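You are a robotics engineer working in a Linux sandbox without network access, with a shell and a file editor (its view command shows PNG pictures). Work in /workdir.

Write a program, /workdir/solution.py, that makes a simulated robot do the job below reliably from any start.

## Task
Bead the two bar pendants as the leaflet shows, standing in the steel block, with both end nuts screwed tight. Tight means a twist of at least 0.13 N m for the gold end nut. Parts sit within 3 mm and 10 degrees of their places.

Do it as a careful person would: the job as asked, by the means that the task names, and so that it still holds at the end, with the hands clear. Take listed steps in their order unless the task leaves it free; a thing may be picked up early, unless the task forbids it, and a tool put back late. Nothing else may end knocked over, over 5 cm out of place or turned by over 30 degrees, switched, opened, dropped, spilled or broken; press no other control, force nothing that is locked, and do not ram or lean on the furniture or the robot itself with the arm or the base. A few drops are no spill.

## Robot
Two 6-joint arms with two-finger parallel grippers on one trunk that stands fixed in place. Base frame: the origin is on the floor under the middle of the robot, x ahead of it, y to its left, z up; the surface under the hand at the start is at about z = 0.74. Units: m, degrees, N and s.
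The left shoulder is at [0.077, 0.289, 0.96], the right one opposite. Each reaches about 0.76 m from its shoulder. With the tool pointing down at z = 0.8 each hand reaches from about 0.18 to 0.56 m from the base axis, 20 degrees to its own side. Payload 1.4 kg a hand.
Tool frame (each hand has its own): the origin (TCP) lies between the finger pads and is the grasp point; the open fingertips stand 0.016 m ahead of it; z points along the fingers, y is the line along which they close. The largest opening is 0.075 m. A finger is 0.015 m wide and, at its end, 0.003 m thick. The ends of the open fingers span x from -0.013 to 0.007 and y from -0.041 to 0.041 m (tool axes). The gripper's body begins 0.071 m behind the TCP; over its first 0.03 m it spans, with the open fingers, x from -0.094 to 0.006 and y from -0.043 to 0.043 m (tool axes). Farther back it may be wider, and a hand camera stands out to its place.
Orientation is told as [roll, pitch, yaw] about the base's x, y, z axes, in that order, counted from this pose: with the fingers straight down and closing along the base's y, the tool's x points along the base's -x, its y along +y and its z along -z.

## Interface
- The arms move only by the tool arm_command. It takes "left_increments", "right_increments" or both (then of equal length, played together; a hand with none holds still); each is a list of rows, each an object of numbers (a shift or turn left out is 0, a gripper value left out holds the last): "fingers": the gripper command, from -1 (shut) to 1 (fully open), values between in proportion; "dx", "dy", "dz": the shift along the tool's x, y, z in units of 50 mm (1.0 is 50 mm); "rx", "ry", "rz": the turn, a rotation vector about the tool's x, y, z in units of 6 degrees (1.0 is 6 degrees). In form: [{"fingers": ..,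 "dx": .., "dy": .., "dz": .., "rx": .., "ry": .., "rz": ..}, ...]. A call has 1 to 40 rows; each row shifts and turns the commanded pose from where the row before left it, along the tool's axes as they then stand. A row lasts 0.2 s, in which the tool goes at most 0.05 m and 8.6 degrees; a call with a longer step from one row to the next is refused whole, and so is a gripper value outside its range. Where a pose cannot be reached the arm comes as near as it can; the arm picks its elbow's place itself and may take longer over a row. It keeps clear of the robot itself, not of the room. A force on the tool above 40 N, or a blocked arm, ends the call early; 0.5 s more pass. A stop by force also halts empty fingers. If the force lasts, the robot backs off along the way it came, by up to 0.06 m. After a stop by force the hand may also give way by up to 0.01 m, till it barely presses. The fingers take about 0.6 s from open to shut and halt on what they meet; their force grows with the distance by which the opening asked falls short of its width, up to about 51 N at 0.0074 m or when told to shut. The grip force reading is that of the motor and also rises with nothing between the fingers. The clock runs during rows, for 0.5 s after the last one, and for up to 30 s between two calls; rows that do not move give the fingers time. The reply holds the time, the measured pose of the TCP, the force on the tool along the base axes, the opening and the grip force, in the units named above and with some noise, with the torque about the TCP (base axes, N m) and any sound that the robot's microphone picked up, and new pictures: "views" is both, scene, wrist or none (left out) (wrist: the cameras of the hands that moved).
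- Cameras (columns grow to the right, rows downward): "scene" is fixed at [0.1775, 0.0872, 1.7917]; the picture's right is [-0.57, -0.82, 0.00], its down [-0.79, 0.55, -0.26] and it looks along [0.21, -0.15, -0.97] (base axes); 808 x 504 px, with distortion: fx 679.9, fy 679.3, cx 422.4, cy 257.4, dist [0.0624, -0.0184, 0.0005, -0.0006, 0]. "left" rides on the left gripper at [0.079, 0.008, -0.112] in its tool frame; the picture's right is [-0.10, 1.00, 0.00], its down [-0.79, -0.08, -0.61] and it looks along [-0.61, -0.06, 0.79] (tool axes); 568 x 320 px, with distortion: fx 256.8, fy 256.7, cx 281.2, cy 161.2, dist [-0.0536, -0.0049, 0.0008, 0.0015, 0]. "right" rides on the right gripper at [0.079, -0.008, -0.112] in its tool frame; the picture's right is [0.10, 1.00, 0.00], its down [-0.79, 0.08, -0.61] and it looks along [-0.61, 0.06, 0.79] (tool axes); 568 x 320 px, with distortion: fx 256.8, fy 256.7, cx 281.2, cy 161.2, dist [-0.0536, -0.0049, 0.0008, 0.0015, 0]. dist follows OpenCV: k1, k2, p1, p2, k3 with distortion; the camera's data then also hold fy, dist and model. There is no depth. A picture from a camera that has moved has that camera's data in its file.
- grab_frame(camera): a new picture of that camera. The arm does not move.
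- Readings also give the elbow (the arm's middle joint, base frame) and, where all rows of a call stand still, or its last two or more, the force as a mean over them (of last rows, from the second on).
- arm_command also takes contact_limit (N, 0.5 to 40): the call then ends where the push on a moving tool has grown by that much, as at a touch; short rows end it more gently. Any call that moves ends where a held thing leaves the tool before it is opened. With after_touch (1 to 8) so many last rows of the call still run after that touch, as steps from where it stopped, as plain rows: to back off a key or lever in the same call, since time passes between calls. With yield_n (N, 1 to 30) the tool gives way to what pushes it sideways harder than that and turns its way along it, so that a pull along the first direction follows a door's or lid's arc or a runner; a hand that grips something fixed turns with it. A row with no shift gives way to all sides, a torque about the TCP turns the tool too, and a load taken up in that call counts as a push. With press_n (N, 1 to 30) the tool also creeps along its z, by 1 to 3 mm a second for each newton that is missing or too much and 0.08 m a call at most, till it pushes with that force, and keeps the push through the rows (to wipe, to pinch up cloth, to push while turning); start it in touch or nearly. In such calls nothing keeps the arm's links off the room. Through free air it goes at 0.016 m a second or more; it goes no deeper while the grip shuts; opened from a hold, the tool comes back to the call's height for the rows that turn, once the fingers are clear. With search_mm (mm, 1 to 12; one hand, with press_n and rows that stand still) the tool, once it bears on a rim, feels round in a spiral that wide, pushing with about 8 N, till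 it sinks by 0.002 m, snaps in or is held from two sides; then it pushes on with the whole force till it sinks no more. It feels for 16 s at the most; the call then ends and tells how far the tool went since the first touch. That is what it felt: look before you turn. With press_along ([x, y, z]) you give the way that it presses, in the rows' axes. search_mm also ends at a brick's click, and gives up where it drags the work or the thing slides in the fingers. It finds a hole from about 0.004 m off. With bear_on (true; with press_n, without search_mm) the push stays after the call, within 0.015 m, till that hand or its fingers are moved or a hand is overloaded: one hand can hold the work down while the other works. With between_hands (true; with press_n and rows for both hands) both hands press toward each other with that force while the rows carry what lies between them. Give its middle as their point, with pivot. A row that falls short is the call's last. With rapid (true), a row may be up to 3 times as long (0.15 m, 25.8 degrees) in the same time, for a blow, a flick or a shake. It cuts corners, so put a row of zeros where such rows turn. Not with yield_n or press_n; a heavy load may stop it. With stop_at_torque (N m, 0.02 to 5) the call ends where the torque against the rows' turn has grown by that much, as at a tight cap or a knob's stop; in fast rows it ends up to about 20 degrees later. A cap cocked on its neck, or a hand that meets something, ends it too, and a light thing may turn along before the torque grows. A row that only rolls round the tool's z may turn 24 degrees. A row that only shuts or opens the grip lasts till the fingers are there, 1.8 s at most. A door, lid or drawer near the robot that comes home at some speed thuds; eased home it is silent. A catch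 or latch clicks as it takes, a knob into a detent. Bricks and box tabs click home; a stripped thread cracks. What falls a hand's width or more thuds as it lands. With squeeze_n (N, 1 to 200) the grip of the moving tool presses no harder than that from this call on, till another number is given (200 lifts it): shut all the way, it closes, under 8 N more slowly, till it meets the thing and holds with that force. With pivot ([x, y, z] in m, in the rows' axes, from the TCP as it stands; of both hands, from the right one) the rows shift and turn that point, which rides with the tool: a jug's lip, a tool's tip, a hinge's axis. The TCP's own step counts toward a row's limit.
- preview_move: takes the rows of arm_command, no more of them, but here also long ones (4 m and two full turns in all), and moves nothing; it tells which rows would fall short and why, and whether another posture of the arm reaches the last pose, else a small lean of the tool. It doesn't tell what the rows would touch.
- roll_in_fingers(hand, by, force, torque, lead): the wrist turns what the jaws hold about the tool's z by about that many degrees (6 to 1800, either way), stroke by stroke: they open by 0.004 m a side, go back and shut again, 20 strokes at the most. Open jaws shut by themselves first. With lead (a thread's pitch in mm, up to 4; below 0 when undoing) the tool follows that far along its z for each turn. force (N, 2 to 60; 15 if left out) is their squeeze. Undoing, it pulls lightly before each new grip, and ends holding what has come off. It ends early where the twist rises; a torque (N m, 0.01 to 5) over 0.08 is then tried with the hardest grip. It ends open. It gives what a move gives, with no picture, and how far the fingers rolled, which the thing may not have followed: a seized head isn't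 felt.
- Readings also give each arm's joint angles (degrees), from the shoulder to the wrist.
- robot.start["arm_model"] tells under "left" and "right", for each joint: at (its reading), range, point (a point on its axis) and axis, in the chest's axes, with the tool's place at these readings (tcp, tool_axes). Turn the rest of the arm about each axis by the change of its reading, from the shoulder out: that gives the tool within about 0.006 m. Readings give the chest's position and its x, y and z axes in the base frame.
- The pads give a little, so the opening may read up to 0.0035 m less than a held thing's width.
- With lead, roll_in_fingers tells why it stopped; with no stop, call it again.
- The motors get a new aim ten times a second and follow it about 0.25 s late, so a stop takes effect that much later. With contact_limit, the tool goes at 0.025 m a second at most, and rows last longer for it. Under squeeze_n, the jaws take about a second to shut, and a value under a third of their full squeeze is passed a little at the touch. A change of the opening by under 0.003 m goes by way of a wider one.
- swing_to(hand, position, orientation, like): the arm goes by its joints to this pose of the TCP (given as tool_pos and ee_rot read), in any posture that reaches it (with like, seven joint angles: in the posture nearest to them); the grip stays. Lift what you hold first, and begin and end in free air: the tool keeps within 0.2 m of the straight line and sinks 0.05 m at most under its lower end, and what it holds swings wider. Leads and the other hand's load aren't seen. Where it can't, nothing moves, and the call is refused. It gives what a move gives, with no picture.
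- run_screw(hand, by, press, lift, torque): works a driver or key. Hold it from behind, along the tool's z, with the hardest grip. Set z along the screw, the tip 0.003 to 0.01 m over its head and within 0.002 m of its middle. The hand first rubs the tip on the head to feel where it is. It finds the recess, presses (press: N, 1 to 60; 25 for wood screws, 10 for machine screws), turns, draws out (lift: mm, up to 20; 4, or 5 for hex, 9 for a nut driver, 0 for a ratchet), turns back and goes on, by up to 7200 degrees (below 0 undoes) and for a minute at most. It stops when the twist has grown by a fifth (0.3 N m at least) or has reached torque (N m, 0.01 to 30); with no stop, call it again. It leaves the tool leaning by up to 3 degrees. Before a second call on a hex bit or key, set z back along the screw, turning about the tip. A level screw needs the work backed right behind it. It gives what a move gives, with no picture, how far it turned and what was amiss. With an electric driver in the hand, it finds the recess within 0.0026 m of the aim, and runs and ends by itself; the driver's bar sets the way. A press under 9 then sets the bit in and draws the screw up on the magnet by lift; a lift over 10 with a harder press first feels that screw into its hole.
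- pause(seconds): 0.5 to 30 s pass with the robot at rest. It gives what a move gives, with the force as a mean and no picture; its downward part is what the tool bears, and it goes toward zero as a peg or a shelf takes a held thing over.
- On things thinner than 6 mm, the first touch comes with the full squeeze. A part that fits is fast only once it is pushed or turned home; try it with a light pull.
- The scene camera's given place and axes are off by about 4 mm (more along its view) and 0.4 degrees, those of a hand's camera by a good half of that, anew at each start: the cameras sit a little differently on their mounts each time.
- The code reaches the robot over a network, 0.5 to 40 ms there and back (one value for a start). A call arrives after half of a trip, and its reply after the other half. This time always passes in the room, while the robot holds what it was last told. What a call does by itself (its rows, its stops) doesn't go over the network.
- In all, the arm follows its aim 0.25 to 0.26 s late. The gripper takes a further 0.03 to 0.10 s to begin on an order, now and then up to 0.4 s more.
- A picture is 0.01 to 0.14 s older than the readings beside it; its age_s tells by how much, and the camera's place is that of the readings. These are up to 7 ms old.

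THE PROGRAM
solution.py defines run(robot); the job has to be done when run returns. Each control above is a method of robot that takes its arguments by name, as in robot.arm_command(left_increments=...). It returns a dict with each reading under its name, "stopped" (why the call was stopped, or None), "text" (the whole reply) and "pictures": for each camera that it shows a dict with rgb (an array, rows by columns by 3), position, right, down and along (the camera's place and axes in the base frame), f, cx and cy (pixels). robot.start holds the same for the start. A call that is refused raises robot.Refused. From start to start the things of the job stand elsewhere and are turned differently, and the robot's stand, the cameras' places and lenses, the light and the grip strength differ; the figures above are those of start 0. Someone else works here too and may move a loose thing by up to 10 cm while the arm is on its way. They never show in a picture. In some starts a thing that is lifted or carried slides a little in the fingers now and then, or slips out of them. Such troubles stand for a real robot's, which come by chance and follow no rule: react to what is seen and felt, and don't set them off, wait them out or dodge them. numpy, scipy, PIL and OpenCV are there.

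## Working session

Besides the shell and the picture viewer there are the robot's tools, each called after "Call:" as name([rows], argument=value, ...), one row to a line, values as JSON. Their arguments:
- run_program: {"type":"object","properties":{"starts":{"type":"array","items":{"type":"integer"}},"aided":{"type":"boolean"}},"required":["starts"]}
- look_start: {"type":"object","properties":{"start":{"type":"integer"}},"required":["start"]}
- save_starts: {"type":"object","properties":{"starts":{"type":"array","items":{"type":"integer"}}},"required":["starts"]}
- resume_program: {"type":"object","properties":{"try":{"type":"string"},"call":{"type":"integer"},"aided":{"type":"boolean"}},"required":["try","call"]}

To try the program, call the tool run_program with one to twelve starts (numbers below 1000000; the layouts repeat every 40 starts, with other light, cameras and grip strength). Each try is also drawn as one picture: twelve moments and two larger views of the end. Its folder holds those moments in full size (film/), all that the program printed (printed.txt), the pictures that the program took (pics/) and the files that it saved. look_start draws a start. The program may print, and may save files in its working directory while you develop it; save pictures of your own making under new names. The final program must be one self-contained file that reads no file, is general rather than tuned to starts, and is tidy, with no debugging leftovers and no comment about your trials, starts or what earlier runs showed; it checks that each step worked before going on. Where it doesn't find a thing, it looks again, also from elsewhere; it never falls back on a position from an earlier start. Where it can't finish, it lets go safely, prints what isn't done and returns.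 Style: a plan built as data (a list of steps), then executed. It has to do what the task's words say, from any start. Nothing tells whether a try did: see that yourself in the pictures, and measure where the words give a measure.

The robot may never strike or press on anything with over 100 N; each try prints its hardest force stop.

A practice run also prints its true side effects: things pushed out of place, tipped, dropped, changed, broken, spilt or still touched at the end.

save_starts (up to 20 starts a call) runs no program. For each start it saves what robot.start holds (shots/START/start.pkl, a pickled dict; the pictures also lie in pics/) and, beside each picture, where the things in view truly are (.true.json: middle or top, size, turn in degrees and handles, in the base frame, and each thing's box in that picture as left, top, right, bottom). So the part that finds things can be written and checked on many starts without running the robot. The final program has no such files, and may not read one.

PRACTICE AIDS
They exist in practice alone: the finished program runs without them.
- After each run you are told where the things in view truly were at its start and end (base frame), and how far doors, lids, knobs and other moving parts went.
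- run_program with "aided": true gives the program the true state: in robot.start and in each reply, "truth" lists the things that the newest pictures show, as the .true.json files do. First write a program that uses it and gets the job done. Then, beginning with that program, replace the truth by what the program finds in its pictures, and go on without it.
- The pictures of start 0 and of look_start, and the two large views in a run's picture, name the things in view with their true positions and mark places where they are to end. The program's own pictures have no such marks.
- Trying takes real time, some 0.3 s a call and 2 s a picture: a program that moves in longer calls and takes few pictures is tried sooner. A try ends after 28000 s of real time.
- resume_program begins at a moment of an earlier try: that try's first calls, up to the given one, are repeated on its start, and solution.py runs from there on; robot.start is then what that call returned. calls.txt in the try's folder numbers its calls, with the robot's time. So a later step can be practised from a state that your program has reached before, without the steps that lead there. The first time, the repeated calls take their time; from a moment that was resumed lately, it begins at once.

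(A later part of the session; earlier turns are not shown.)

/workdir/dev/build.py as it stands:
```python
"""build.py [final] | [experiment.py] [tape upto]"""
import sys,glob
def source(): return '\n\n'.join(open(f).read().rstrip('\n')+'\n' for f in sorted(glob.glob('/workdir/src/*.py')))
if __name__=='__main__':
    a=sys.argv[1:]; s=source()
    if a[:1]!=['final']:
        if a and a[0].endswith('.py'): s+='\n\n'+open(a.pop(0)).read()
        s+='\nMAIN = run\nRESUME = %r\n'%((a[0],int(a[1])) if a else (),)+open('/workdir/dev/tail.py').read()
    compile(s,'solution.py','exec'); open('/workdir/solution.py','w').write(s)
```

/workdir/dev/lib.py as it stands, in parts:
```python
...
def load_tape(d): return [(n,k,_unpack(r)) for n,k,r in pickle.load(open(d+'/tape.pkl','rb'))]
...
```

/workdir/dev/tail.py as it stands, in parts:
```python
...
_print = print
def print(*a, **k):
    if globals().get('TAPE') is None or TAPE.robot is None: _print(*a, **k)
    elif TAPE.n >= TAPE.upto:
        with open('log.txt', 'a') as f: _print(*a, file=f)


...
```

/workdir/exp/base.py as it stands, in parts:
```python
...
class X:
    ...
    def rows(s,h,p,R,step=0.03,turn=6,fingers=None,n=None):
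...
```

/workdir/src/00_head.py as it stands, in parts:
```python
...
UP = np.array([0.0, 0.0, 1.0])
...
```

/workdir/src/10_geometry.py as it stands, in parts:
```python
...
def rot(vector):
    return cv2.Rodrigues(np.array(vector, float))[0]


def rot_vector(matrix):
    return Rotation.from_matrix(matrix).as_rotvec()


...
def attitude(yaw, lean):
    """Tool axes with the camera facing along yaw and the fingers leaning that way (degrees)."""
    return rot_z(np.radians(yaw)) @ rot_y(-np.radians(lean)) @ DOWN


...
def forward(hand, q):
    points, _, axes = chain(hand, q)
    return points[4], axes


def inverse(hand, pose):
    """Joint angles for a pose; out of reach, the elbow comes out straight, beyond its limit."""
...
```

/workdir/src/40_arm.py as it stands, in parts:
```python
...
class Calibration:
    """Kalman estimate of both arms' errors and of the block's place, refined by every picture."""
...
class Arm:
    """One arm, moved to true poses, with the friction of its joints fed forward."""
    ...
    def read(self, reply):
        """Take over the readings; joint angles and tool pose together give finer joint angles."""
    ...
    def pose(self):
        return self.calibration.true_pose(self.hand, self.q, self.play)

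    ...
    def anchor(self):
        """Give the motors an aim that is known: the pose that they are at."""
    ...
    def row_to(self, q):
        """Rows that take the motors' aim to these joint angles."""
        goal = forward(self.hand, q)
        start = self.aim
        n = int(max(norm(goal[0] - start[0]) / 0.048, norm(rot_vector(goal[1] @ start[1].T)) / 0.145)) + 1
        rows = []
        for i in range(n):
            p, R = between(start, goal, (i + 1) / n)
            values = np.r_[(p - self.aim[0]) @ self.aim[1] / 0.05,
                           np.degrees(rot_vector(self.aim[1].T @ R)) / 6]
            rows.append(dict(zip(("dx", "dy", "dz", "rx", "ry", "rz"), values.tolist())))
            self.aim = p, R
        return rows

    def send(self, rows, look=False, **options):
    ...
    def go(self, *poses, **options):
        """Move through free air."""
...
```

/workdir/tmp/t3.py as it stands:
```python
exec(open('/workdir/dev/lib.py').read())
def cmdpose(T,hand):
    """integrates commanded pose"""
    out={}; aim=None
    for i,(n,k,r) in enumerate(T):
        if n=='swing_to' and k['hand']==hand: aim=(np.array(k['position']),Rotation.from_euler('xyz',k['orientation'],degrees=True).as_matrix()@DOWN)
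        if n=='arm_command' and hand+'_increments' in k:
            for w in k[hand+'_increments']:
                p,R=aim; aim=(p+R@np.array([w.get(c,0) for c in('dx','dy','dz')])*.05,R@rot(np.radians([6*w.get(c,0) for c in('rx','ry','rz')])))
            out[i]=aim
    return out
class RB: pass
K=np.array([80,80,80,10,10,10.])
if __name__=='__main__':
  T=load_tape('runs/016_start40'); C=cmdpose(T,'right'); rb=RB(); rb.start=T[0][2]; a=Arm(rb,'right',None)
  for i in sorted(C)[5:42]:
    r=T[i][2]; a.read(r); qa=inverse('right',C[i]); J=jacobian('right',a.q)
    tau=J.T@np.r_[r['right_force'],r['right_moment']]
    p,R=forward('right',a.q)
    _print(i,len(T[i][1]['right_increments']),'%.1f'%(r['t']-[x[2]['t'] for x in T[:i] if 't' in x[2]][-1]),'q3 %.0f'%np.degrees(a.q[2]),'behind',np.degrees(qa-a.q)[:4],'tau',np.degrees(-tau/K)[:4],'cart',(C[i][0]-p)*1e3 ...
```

```bash
cd /workdir && cat > tmp/t4.py <<'E'
exec(open('/workdir/tmp/t3.py').read().split("if __name__")[0])
T=load_tape('runs/018_start40'); C=cmdpose(T,'right'); rb=RB(); rb.start=T[0][2]; a=Arm(rb,'right',None)
for i in range(12,60):
    r=T[i][2]; a.read(r)
    if i not in C: _print(i,T[i][0]); continue
    qa=inverse('right',C[i]); p,R=forward('right',a.q)
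    _print(i,len(T[i][1]['right_increments']),'%.1f'%(r['t']-T[i-1][2]['t']),'aim',np.degrees(qa[1:4]),'q-aim',np.degrees(a.q-qa)[:4],'cart',(p-C[i][0])*1e3,'pitch %.2f'%np.degrees(rot_vector(R@C[i][1].T))[1],*[l for l in r['text'].split('\n') if not l.startswith(('t:','left_','right_','chest','left joints','right joints'))])
E
python3 tmp/t4.py
```

```text
12 swing_to
13 12 2.9 aim [ 53.41 -45.01 -28.42] q-aim [-0.15  0.19 -0.18  0.63] cart [-2.2  -0.84 -1.24] pitch 0.65
14 swing_to
15 1 0.8 aim [ 56.16 -57.07 -19.06] q-aim [-0.07  1.83 -1.54  1.56] cart [-2.91 -0.02 -9.51] pitch 1.85
16 1 0.8 aim [ 53.51 -45.18 -28.29] q-aim [-0.23 -0.02 -0.21 -0.39] cart [ 2.47 -1.38  1.58] pitch -0.63
17 1 0.9 aim [ 56.16 -57.07 -19.06] q-aim [-0.24  2.54 -2.85  1.94] cart [-0.94 -1.41 -9.61] pitch 1.63
18 1 0.7 aim [ 53.51 -45.18 -28.29] q-aim [-0.13  0.17  0.62 -0.93] cart [ 1.39 -0.38 -3.93] pitch -0.15
19 1 0.7 aim [ 56.16 -57.07 -19.06] q-aim [-0.16  0.86 -0.83  0.24] cart [ 1.08 -0.68 -3.59] pitch 0.27
20 1 0.7 aim [ 53.51 -45.18 -28.29] q-aim [-0.17  0.47 -0.4  -0.48] cart [ 3.   -0.78 -1.81] pitch -0.40
21 1 0.7 aim [ 56.16 -57.07 -19.06] q-aim [-0.04  0.56 -0.74  0.24] cart [ 0.97  0.22 -1.4 ] pitch 0.06
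22 1 0.8 aim [ 53.51 -45.18 -28.29] q-aim [-0.15  0.02  0.48 -1.02] cart [ 2.44 -0.59 -1.9 ] pitch -0.52
23 1 0.7 aim [ 56.16 -57.07 -19.06] q-aim [-0.1  -0.04  1.37 -0.75] cart [-1.11 -0.3  -5.89] pitch 0.57
24 1 0.7 aim [ 53.51 -45.18 -28.29] q-aim [-0.13 -1.01  3.36 -2.22] cart [-2.58 -0.57 -6.72] pitch 0.13
25 1 0.7 aim [ 56.16 -57.07 -19.06] q-aim [-0.22 -2.17  4.67 -3.04] cart [-0.91 -1.19 -2.11] pitch -0.54
26 1 0.7 aim [ 53.51 -45.18 -28.29] q-aim [-0.2  -1.21  2.78 -1.1 ] cart [-4.75 -1.   -2.72] pitch 0.46
27 1 0.7 aim [ 56.16 -57.07 -19.06] q-aim [-0.09 -0.55  1.17 -0.35] cart [-1.9  -0.19 -0.79] pitch 0.28
28 1 0.7 aim [ 53.51 -45.18 -28.29] q-aim [-0.09 -0.71  1.94 -1.45] cart [-0.58 -0.19 -2.61] pitch -0.22
29 1 0.8 aim [ 56.16 -57.07 -19.06] q-aim [-0.08 -0.47  1.07 -0.52] cart [-0.89 -0.1  -0.8 ] pitch 0.08
30 1 0.7 aim [ 53.51 -45.18 -28.29] q-aim [-0.06 -0.63  1.77 -1.2 ] cart [-1.06  0.11 -2.63] pitch -0.06
31 1 0.7 aim [ 56.16 -57.07 -19.06] q-aim [-0.15  0.01  0.06 -0.02] cart [-0.1  -0.59 -0.41] pitch 0.05
32 4 1.3 aim [ 53.51 -45.18 -28.29] q-aim [-0.07 -0.16  0.52 -0.18] cart [-1.03  0.01 -1.1 ] pitch 0.17
33 1 0.7 aim [ 56.16 -57.07 -19.06] q-aim [-0.11 -0.14  0.98 -0.05] cart [-2.79 -0.4  -3.58] pitch 0.79
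34 4 1.3 aim [ 53.51 -45.18 -28.29] q-aim [-0.06 -0.2  -0.11  0.2 ] cart [-0.23  0.11  2.19] pitch -0.11
35 1 0.8 aim [ 56.16 -57.07 -19.06] q-aim [-0.03 -0.15  1.27 -0.35] cart [-2.41  0.41 -4.7 ] pitch 0.76
36 4 1.3 aim [ 53.51 -45.18 -28.29] q-aim [-0.05 -0.18  0.47 -0.  ] cart [-1.6   0.14 -0.82] pitch 0.29
37 1 0.7 aim [ 56.16 -57.07 -19.06] q-aim [-0.15 -0.02  0.7   0.08] cart [-2.5  -0.59 -3.29] pitch 0.75
38 4 1.3 aim [ 53.51 -45.18 -28.29] q-aim [-0.05 -0.46  0.53  0.12] cart [-2.02  0.14  1.31] pitch 0.18
39 1 0.7 aim [ 56.16 -57.07 -19.06] q-aim [-0.11  0.17 -0.66  0.71] cart [-1.07 -0.4   1.3 ] pitch 0.22
40 4 1.4 aim [ 53.51 -45.18 -28.29] q-aim [-0.01 -0.14 -0.35  0.48] cart [-0.55  0.52  2.68] pitch -0.01
41 1 0.7 aim [ 56.16 -57.07 -19.06] q-aim [-0.13  0.97 -1.72  1.26] cart [-0.54 -0.59 -0.91] pitch 0.51
42 4 1.4 aim [ 53.51 -45.18 -28.29] q-aim [ 0.01 -0.11  0.36  0.48] cart [-3.28  0.71 -1.22] pitch 0.73
43 1 0.9 aim [ 56.16 -57.07 -19.06] q-aim [ 0.    0.16 -0.05 -0.07] cart [ 0.35  0.69 -1.1 ] pitch 0.04
44 4 1.3 aim [ 53.51 -45.18 -28.29] q-aim [-0.07 -0.2   0.77  0.08] cart [-3.07  0.01 -2.21] pitch 0.65
45 1 0.7 aim [ 56.16 -57.07 -19.06] q-aim [-0.04  0.05 -0.74  0.75] cart [-0.92  0.22  2.7 ] pitch 0.06
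46 4 1.3 aim [ 53.51 -45.18 -28.29] q-aim [-0.03 -0.19  1.38 -0.01] cart [-5.05  0.33 -5.3 ] pitch 1.18
47 1 0.7 aim [ 56.16 -57.07 -19.06] q-aim [-0.08 -0.24  0.18  0.45] cart [-2.3  -0.1   0.91] pitch 0.38
48 6 1.8 aim [ 53.51 -45.18 -28.29] q-aim [-0.04 -0.1   0.78  0.19] cart [-3.65  0.23 -3.21] pitch 0.87
49 1 0.7 aim [ 56.16 -57.07 -19.06] q-aim [ 0.01  0.93 -1.74  1.15] cart [-0.02  0.79 -0.41] pitch 0.35
50 6 1.7 aim [ 53.51 -45.18 -28.29] q-aim [-0.02  0.1   0.93  0.34] cart [-5.11  0.42 -5.81] pitch 1.37
51 1 0.7 aim [ 56.16 -57.07 -19.06] q-aim [ 0.01  0.42 -1.12  0.78] cart [-0.08  0.79  1.3 ] pitch 0.08
52 6 1.7 aim [ 53.51 -45.18 -28.29] q-aim [-0.1  -0.01  0.62  0.35] cart [-3.82 -0.29 -3.32] pitch 0.96
53 1 0.8 aim [ 56.16 -57.07 -19.06] q-aim [-0.03  0.87 -2.63  1.84] cart [-0.21  0.31  4.02] pitch 0.08
54 6 1.7 aim [ 53.51 -45.18 -28.29] q-aim [-0.05 -0.6   1.18  0.19] cart [-4.65  0.14 -0.81] pitch 0.76
55 1 0.7 aim [ 56.16 -57.07 -19.06] q-aim [0.02 0.15 0.5  0.2 ] cart [-2.49  0.82 -3.9 ] pitch 0.85
56 6 1.7 aim [ 53.51 -45.18 -28.29] q-aim [-0.   -0.25  1.49 -0.11] cart [-4.98  0.61 -5.3 ] pitch 1.13
57 1 0.7 aim [ 56.16 -57.07 -19.06] q-aim [ 0.   -0.34  1.6  -0.51] cart [-2.69  0.69 -4.6 ] pitch 0.75
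58 6 1.7 aim [ 53.51 -45.18 -28.29] q-aim [-0.04 -0.15 -0.12  0.23] cart [-0.33  0.23  1.77] pitch -0.05
59 1 0.7 aim [ 56.16 -57.07 -19.06] q-aim [-0.17  0.34  0.16  0.36] cart [-2.21 -0.9  -4.  ] pitch 0.86
```

```bash
cd /workdir && python3 - <<'E'
s=open('src/40_arm.py').read()
old=s[s.index('            values = np.r_[(p - self.aim[0])'):s.index('        return rows\n')]
s=s.replace(old,'''            shift = ((p - self.aim[0]) @ self.aim[1]).round(4)
            turn = np.degrees(rot_vector(self.aim[1].T @ R)).round(2)
            rows.append(dict(zip(("dx", "dy", "dz", "rx", "ry", "rz"), np.r_[shift / 0.05, turn / 6].tolist())))
            self.aim = self.aim[0] + self.aim[1] @ shift, self.aim[1] @ rot(np.radians(turn))
''').replace('"""Rows that take the motors\' aim to these joint angles."""','"""Rows that take the motors\' aim to these joint angles; the robot rounds them as here."""')
open('src/40_arm.py','w').write(s)
E
cat > tmp/e.py <<'E'
def run(robot):
    cal=Calibration(); cal.x[:-3]=0; a=Arm(robot,'right',cal); a.anchor(); a.learn_friction=lambda:None
    rng=np.random.default_rng(1)
    for q3 in (5,-12,-24,-33,-42):
        p0=np.array([.35,-.3,.86]); R=attitude(0,21)
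        while np.degrees(inverse('right',(p0,R))[2])>q3: p0[0]+=.001
        a.go((p0+[0,0,.04],R)); a.anchor(); print('q3',q3,'p0',p0)
        for steps in ((.006,.003,.003),(.012,.009,.009)):
            E=[];Q=[]
            for i in range(7):
                p=p0+np.r_[rng.normal(0,.001,2),0]; e=[];q=[]
                for dz,st in zip((.013,.0035,-.0045),steps):
                    a.go((p+UP*dz,R),step=st); e.append((a.pose[0]-p-UP*dz)*1e3); q.append(np.degrees(a.last_aim-a.q)[:4])
                E.append(e);Q.append(q)
            E=np.array(E);Q=np.array(Q)
            for k in range(3): print('  ',steps[k],'mean',E[:,k].mean(0),'sd',E[:,k].std(0),'lag',Q[:,k].mean(0),Q[:,k].std(0))
E
python3 dev/build.py tmp/e.py
```

```text
(no output)
```

Call:
run_program(starts=[40,44], aided=true)

```text
start 40: the program ran to its end; ended at 264 s after 221 calls; force stops 0; side effects: none; picture: runs/019_start40/film.png
truly, at the start (base frame, m): gold pendant bar middle [0.525, -0.17, 0.79], turned -90.0 degrees; red bead middle [0.317, -0.056, 0.746], turned 160.0 degrees; white bead middle [0.613, -0.058, 0.746], turned 157.0 degrees; black bead middle [0.569, 0.19, 0.756], turned -10.0 degrees; white bead middle [0.319, 0.063, 0.746], turned -89.0 degrees; gold pendant bar middle [0.525, -0.23, 0.79], turned -90.0 degrees; green bead middle [0.381, 0.014, 0.756], turned -43.0 degrees; blue bead middle [0.396, -0.035, 0.756], turned 72.0 degrees; yellow bead middle [0.618, 0.28, 0.746], turned 27.0 degrees; blue bead middle [0.406, -0.088, 0.756], turned -42.0 degrees; gold end nut middle [0.424, -0.139, 0.758], turned -21.0 degrees; gold end nut middle [0.597, -0.272, 0.748], turned 168.0 degrees; purple bead middle [0.42, 0.222, 0.756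], turned -90.0 degrees; steel beading block middle [0.485, 0.0, 0.763], turned -90.0 degrees; pink bead middle [0.475, 0.27, 0.756], turned -90.0 degrees; grey beading board middle [0.475, 0.0, 0.752], turned -90.0 degrees
truly, at the end (base frame, m): gold pendant bar middle [0.525, -0.17, 0.79], turned -90.0 degrees; red bead middle [0.317, -0.056, 0.746], turned 160.0 degrees; white bead middle [0.613, -0.058, 0.746], turned 157.0 degrees; black bead middle [0.569, 0.19, 0.756], turned -10.0 degrees; white bead middle [0.319, 0.063, 0.746], turned -89.0 degrees; gold pendant bar middle [0.525, -0.23, 0.79], turned -90.0 degrees; green bead middle [0.381, 0.014, 0.756], turned -43.0 degrees; blue bead middle [0.396, -0.035, 0.756], turned 72.0 degrees; yellow bead middle [0.618, 0.28, 0.746], turned 27.0 degrees; blue bead middle [0.406, -0.088, 0.756], turned -42.0 degrees; gold end nut middle [0.424, -0.139, 0.758], turned -21.0 degrees; gold end nut middle [0.597, -0.272, 0.748], turned 168.0 degrees; teal display cloth middle [0.655, -0.535, 0.766]; purple bead middle [0.42, 0.222, 0.756], turned -90.0 degrees; steel beading block middle [0.485, 0.0, 0.763], turned -90.0 degrees; pink bead middle [0.475, 0.27, 0.756], turned -90.0 degrees
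calls 221 pictures 0

start 44: the program ran to its end; ended at 262 s after 221 calls; force stops 0; side effects: none; picture: runs/019_start44/film.png
truly, at the start (base frame, m): gold pendant bar middle [0.425, -0.22, 0.79], turned -90.0 degrees; red bead middle [0.427, 0.338, 0.746], turned 95.0 degrees; white bead middle [0.449, -0.022, 0.756], turned 78.0 degrees; black bead middle [0.519, 0.067, 0.746], turned -164.0 degrees; white bead middle [0.218, 0.091, 0.746], turned -100.0 degrees; gold pendant bar middle [0.425, -0.28, 0.79], turned -90.0 degrees; green bead middle [0.289, 0.008, 0.756], turned -96.0 degrees; blue bead middle [0.222, 0.054, 0.746], turned -15.0 degrees; yellow bead middle [0.45, -0.189, 0.756], turned 47.0 degrees; blue bead middle [0.422, 0.126, 0.756], turned 100.0 degrees; gold end nut middle [0.364, -0.142, 0.758], turned 106.0 degrees; gold end nut middle [0.373, -0.347, 0.758], turned 90.0 degrees; purple bead middle [0.32, 0.172, 0.756], turned -90.0 degrees; pink bead middle [0.375, 0.22, 0.756], turned -90.0 degrees; steel beading block middle [0.385, -0.05, 0.763], turned -90.0 degrees; grey beading board middle [0.375, -0.05, 0.752], turned -90.0 degrees
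truly, at the end (base frame, m): gold pendant bar middle [0.425, -0.22, 0.79], turned -90.0 degrees; red bead middle [0.427, 0.338, 0.746], turned 95.0 degrees; white bead middle [0.449, -0.022, 0.756], turned 78.0 degrees; black bead middle [0.519, 0.067, 0.746], turned -164.0 degrees; white bead middle [0.218, 0.091, 0.746], turned -100.0 degrees; gold pendant bar middle [0.425, -0.28, 0.79], turned -90.0 degrees; green bead middle [0.289, 0.008, 0.756], turned -96.0 degrees; blue bead middle [0.222, 0.054, 0.746], turned -15.0 degrees; yellow bead middle [0.45, -0.189, 0.756], turned 47.0 degrees; blue bead middle [0.422, 0.126, 0.756], turned 100.0 degrees; gold end nut middle [0.364, -0.142, 0.758], turned 106.0 degrees; gold end nut middle [0.373, -0.347, 0.758], turned 90.0 degrees; purple bead middle [0.32, 0.172, 0.756], turned -90.0 degrees; pink bead middle [0.375, 0.22, 0.756], turned -90.0 degrees; leaflet middle [0.7, -0.057, 0.873], turned -79.0 degrees; steel beading block middle [0.385, -0.05, 0.763], turned -90.0 degrees
calls 221 pictures 0
```

```bash
cd /workdir && cat runs/019_start4[04]/log.txt
```

```text
q3 5 p0 [ 0.49 -0.3   0.86]
   0.006 mean [-0.4  -0.68 -1.73] sd [0.48 0.58 1.04] lag [ 0.13 -0.79 -0.26  0.1 ] [0.26 0.64 0.44 0.46]
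   0.003 mean [-0.91  0.31 -0.6 ] sd [0.67 0.42 0.39] lag [ 0.24  0.52  0.69 -0.71] [0.07 0.14 0.28 0.22]
   0.003 mean [-0.86 -0.66 -0.34] sd [0.47 0.66 0.65] lag [ 0.06  0.55  0.71 -0.74] [0.19 0.12 0.2  0.21]
   0.012 mean [-0.77  0.01 -2.12] sd [0.34 0.54 0.71] lag [ 0.05 -0.89 -0.66  0.41] [0.24 0.12 0.28 0.31]
   0.009 mean [-0.17  0.11  0.88] sd [0.68 0.92 0.71] lag [ 0.04  0.9   0.37 -0.26] [0.17 0.13 0.13 0.14]
   0.009 mean [-1.05  0.07 -0.59] sd [0.32 0.52 0.12] lag [ 0.06  0.76  0.27 -0.27] [0.21 0.1  0.17 0.21]
q3 -12 p0 [ 0.54 -0.3   0.86]
   0.006 mean [-0.38 -0.08 -2.5 ] sd [0.36 0.73 1.22] lag [-0.03 -0.89 -0.21  0.1 ] [0.24 0.56 0.63 0.53]
   0.003 mean [-0.62 -0.25  0.25] sd [0.28 1.16 0.87] lag [ 0.01  0.51  0.43 -0.4 ] [0.13 0.53 0.28 0.29]
   0.003 mean [-1.13 -0.32 -0.64] sd [0.61 0.82 0.66] lag [-0.    0.73  0.32 -0.36] [0.21 0.07 0.2  0.17]
   0.012 mean [-1.11  0.07 -3.76] sd [0.46 1.14 0.82] lag [ 0.05 -1.14 -0.52  0.23] [0.2  0.17 0.29 0.26]
   0.009 mean [0.54 0.1  1.71] sd [1.09 1.26 1.29] lag [-0.01  0.24  0.7  -0.46] [0.15 0.67 0.44 0.31]
   0.009 mean [-0.87 -0.08 -0.22] sd [1.05 0.91 1.12] lag [ 0.03  0.75  0.38 -0.38] [0.19 0.14 0.36 0.28]
q3 -24 p0 [ 0.57 -0.3   0.86]
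   0.006 mean [-0.74 -0.36 -3.48] sd [0.42 1.71 1.84] lag [-0.01 -0.86 -0.44  0.26] [0.15 0.73 0.37 0.26]
   0.003 mean [-0.14  0.24  1.01] sd [0.47 1.4  0.82] lag [ 0.05 -0.06  0.58 -0.46] [0.18 0.69 0.31 0.32]
   0.003 mean [-0.67 -0.23  0.08] sd [0.62 1.53 0.83] lag [ 0.01  0.76  0.43 -0.4 ] [0.16 0.21 0.35 0.25]
   0.012 mean [-1.37 -0.24 -4.5 ] sd [0.53 1.26 0.99] lag [ 0.02 -0.94 -0.64  0.29] [0.22 0.56 0.43 0.33]
   0.009 mean [ 0.   -0.1   1.34] sd [0.71 1.21 2.12] lag [ 0.03 -0.18  0.55 -0.41] [0.19 0.65 0.47 0.38]
   0.009 mean [-0.39  0.19  0.52] sd [0.29 1.25 1.12] lag [ 0.01  0.89  0.25 -0.19] [0.18 0.17 0.13 0.11]
q3 -33 p0 [ 0.59 -0.3   0.86]
   0.006 mean [-0.86 -0.16 -3.22] sd [0.87 1.07 2.79] lag [ 0.04 -0.58 -0.68  0.41] [0.2  0.51 0.36 0.2 ]
   0.003 mean [-1.34 -0.08 -0.39] sd [0.58 1.3  1.54] lag [ 0.01 -0.15  0.11 -0.26] [0.14 0.6  0.36 0.31]
   0.003 mean [-0.74  0.02  0.86] sd [0.72 0.95 0.66] lag [ 0.03  0.75  0.62 -0.62] [0.2  0.15 0.27 0.29]
   0.012 mean [-1.39 -0.46 -4.76] sd [0.68 1.1  1.13] lag [ 0.04 -0.21 -0.88  0.48] [0.19 0.69 0.42 0.28]
   0.009 mean [-0.09 -0.35  0.99] sd [0.68 1.6  0.77] lag [ 0.08 -0.18  0.25 -0.15] [0.14 0.54 0.19 0.14]
   0.009 mean [-0.35 -0.52  1.1 ] sd [0.78 1.23 1.26] lag [ 0.03  0.93  0.3  -0.26] [0.19 0.23 0.43 0.39]
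q3 -42 p0 [ 0.6  -0.3   0.86]
   0.006 mean [-0.2  -0.06 -2.49] sd [1.17 1.   3.59] lag [ 0.05 -0.26 -0.16  0.11] [0.23 0.88 0.99 0.69]
   0.003 mean [-0.19 -0.15  1.84] sd [0.48 1.1  2.01] lag [-0.04 -0.44  0.31 -0.27] [0.15 0.23 0.49 0.38]
   0.003 mean [-0.31 -0.28  0.85] sd [0.84 1.32 2.56] lag [ 0.01  0.61  0.46 -0.38] [0.19 0.54 0.46 0.38]
   0.012 mean [-1.51 -0.15 -6.07] sd [0.68 1.24 1.63] lag [ 0.04 -0.05 -0.65  0.3 ] [0.18 0.43 0.53 0.4 ]
   0.009 mean [-0.58 -0.08 -0.19] sd [0.69 1.18 0.67] lag [-0.01 -0.71  0.41 -0.36] [0.19 0.2  0.46 0.36]
   0.009 mean [0.22 0.08 2.02] sd [0.54 1.33 1.79] lag [ 0.03  0.32  0.52 -0.35] [0.19 0.66 0.45 0.34]
q3 5 p0 [ 0.49 -0.3   0.86]
   0.006 mean [-0.42  0.1  -1.49] sd [0.49 0.78 0.75] lag [-0.05 -0.66 -0.42  0.27] [0.23 0.64 0.34 0.28]
   0.003 mean [-1.   -0.02 -0.31] sd [0.42 0.88 0.73] lag [-0.05  0.65  0.55 -0.6 ] [0.19 0.17 0.16 0.11]
   0.003 mean [-0.94  0.21 -0.31] sd [0.38 1.17 0.5 ] lag [-0.03  0.6   0.63 -0.67] [0.14 0.11 0.21 0.21]
   0.012 mean [-0.55  0.08 -2.69] sd [0.57 0.95 1.15] lag [-0.02 -0.99 -0.64  0.47] [0.2  0.26 0.29 0.23]
   0.009 mean [-0.16  0.13  1.04] sd [0.75 0.87 0.5 ] lag [-0.08  0.63  0.52 -0.43] [0.16 0.59 0.26 0.24]
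   0.009 mean [-1.32  0.38 -0.31] sd [0.73 1.02 0.73] lag [-0.02  0.68  0.5  -0.61] [0.17 0.18 0.27 0.2 ]
q3 -12 p0 [ 0.54 -0.3   0.86]
   0.006 mean [-0.53  0.01 -3.76] sd [0.56 0.82 1.75] lag [-0.04 -0.91 -0.46  0.37] [0.24 0.68 0.44 0.39]
   0.003 mean [-0.22 -0.15  1.67] sd [0.92 1.42 0.9 ] lag [-0.04  0.25  0.78 -0.73] [0.14 0.72 0.3  0.19]
   0.003 mean [-1.09  0.05 -0.28] sd [0.69 0.89 1.21] lag [-0.06  0.74  0.39 -0.44] [0.21 0.1  0.23 0.21]
   0.012 mean [-1.37  0.15 -3.93] sd [0.76 1.1  1.92] lag [ 0.01 -0.95 -0.91  0.57] [0.18 0.26 0.25 0.25]
   0.009 mean [-0.41  0.52  0.8 ] sd [1.17 1.14 1.46] lag [-0.08  0.7   0.32 -0.26] [0.17 0.51 0.45 0.3 ]
   0.009 mean [-1.59  0.07 -0.11] sd [0.91 1.22 0.64] lag [-0.06  0.91  0.13 -0.3 ] [0.18 0.29 0.56 0.44]
q3 -24 p0 [ 0.57 -0.3   0.86]
   0.006 mean [-0.51 -0.18 -3.93] sd [0.8  1.51 2.16] lag [-0.06 -0.99 -0.31  0.22] [0.16 0.77 0.61 0.49]
   0.003 mean [-0.82  0.05 -0.01] sd [0.68 1.3  0.89] lag [ 0.01 -0.05  0.61 -0.6 ] [0.18 0.81 0.4  0.26]
   0.003 mean [-0.7  -0.24  0.6 ] sd [0.56 1.15 0.67] lag [-0.04  0.42  0.81 -0.8 ] [0.18 0.47 0.27 0.24]
   0.012 mean [-1.01  0.12 -4.22] sd [0.5  1.41 1.75] lag [ 0.   -0.89 -0.67  0.4 ] [0.17 0.61 0.42 0.33]
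   0.009 mean [ 0.07 -0.09  1.  ] sd [0.61 1.28 1.41] lag [-0.02  0.09  0.7  -0.52] [0.15 0.84 0.35 0.26]
   0.009 mean [-0.59  0.3   0.9 ] sd [0.79 1.26 1.07] lag [-0.01  0.61  0.51 -0.5 ] [0.19 0.54 0.37 0.3 ]
q3 -33 p0 [ 0.59 -0.3   0.86]
   0.006 mean [-0.56  0.34 -3.8 ] sd [1.13 1.05 1.7 ] lag [ 0.01 -0.3  -0.57  0.42] [0.23 0.77 0.43 0.21]
   0.003 mean [-1.07 -0.5   0.06] sd [0.89 0.95 1.55] lag [-0.06 -0.5   0.51 -0.57] [0.19 0.43 0.49 0.29]
   0.003 mean [-1.42  0.34  0.11] sd [0.64 1.07 0.95] lag [ 0.08  0.56  0.46 -0.61] [0.14 0.33 0.38 0.25]
   0.012 mean [-0.49 -0.22 -4.1 ] sd [0.79 1.15 1.99] lag [-0.08 -0.54 -0.51  0.36] [0.19 0.91 0.66 0.45]
   0.009 mean [-0.44  0.15  0.93] sd [0.34 1.14 1.57] lag [ 0.03 -0.65  0.55 -0.49] [0.18 0.16 0.37 0.36]
   0.009 mean [-0.64  0.09  1.19] sd [0.66 1.37 1.03] lag [-0.05  0.68  0.44 -0.46] [0.19 0.63 0.65 0.51]
q3 -42 p0 [ 0.6  -0.3   0.86]
   0.006 mean [-0.54  0.29 -2.33] sd [0.95 1.49 1.77] lag [-0.04 -0.64 -0.16  0.03] [0.2  0.71 0.65 0.37]
   0.003 mean [-1.07 -0.13 -0.  ] sd [0.55 1.19 2.35] lag [-0.04 -0.46  0.38 -0.46] [0.19 0.59 0.59 0.47]
   0.003 mean [-1.83  0.16 -1.05] sd [1.16 1.76 1.93] lag [ 0.01  0.42  0.29 -0.51] [0.14 0.52 0.69 0.49]
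   0.012 mean [-0.86 -0.01 -3.69] sd [0.46 1.25 1.46] lag [ 0.07  0.2  -0.65  0.35] [0.16 0.5  0.47 0.32]
   0.009 mean [-0.61 -0.08  1.02] sd [1.11 1.26 2.13] lag [ 0.01 -0.75  0.77 -0.7 ] [0.15 0.15 0.71 0.41]
   0.009 mean [-0.95 -0.32  1.34] sd [0.7  1.66 0.9 ] lag [-0.01  0.27  0.52 -0.61] [0.15 0.57 0.24 0.24]
```

```bash
cd /workdir && wc -l src/* && ls exp dev runs
```

```text
   15 src/00_head.py
  137 src/10_geometry.py
  173 src/20_camera.py
  191 src/30_fixtures.py
   70 src/35_parts.py
  322 src/40_arm.py
   91 src/50_space.py
  147 src/55_choices.py
  271 src/60_job.py
   19 src/90_plan.py
 1436 total
dev:
build.py
layouts.pkl
lib.py
strip.py
tail.py

exp:
a1.py
aid.py
base.py
common.py
e1.py
e10.py
e11.py
e2.py
e3.py
e4.py
e5.py
e6.py
e7.py
e8.py
e9.py
kin.py
vis.py

runs:
002_start1
004_start0
005_start0
005_start2
005_start5
006_start0
007_start2
008_start2
009_start2
010_start2
011_start2
012_start2
013_start2
014_start0
014_start1
014_start2
014_start3
015_start16
015_start18
015_start20
015_start27
015_start31
015_start37
016_start40
016_start41
016_start42
016_start44
016_start46
016_start53
017_start40
018_start40
019_start40
019_start44
```

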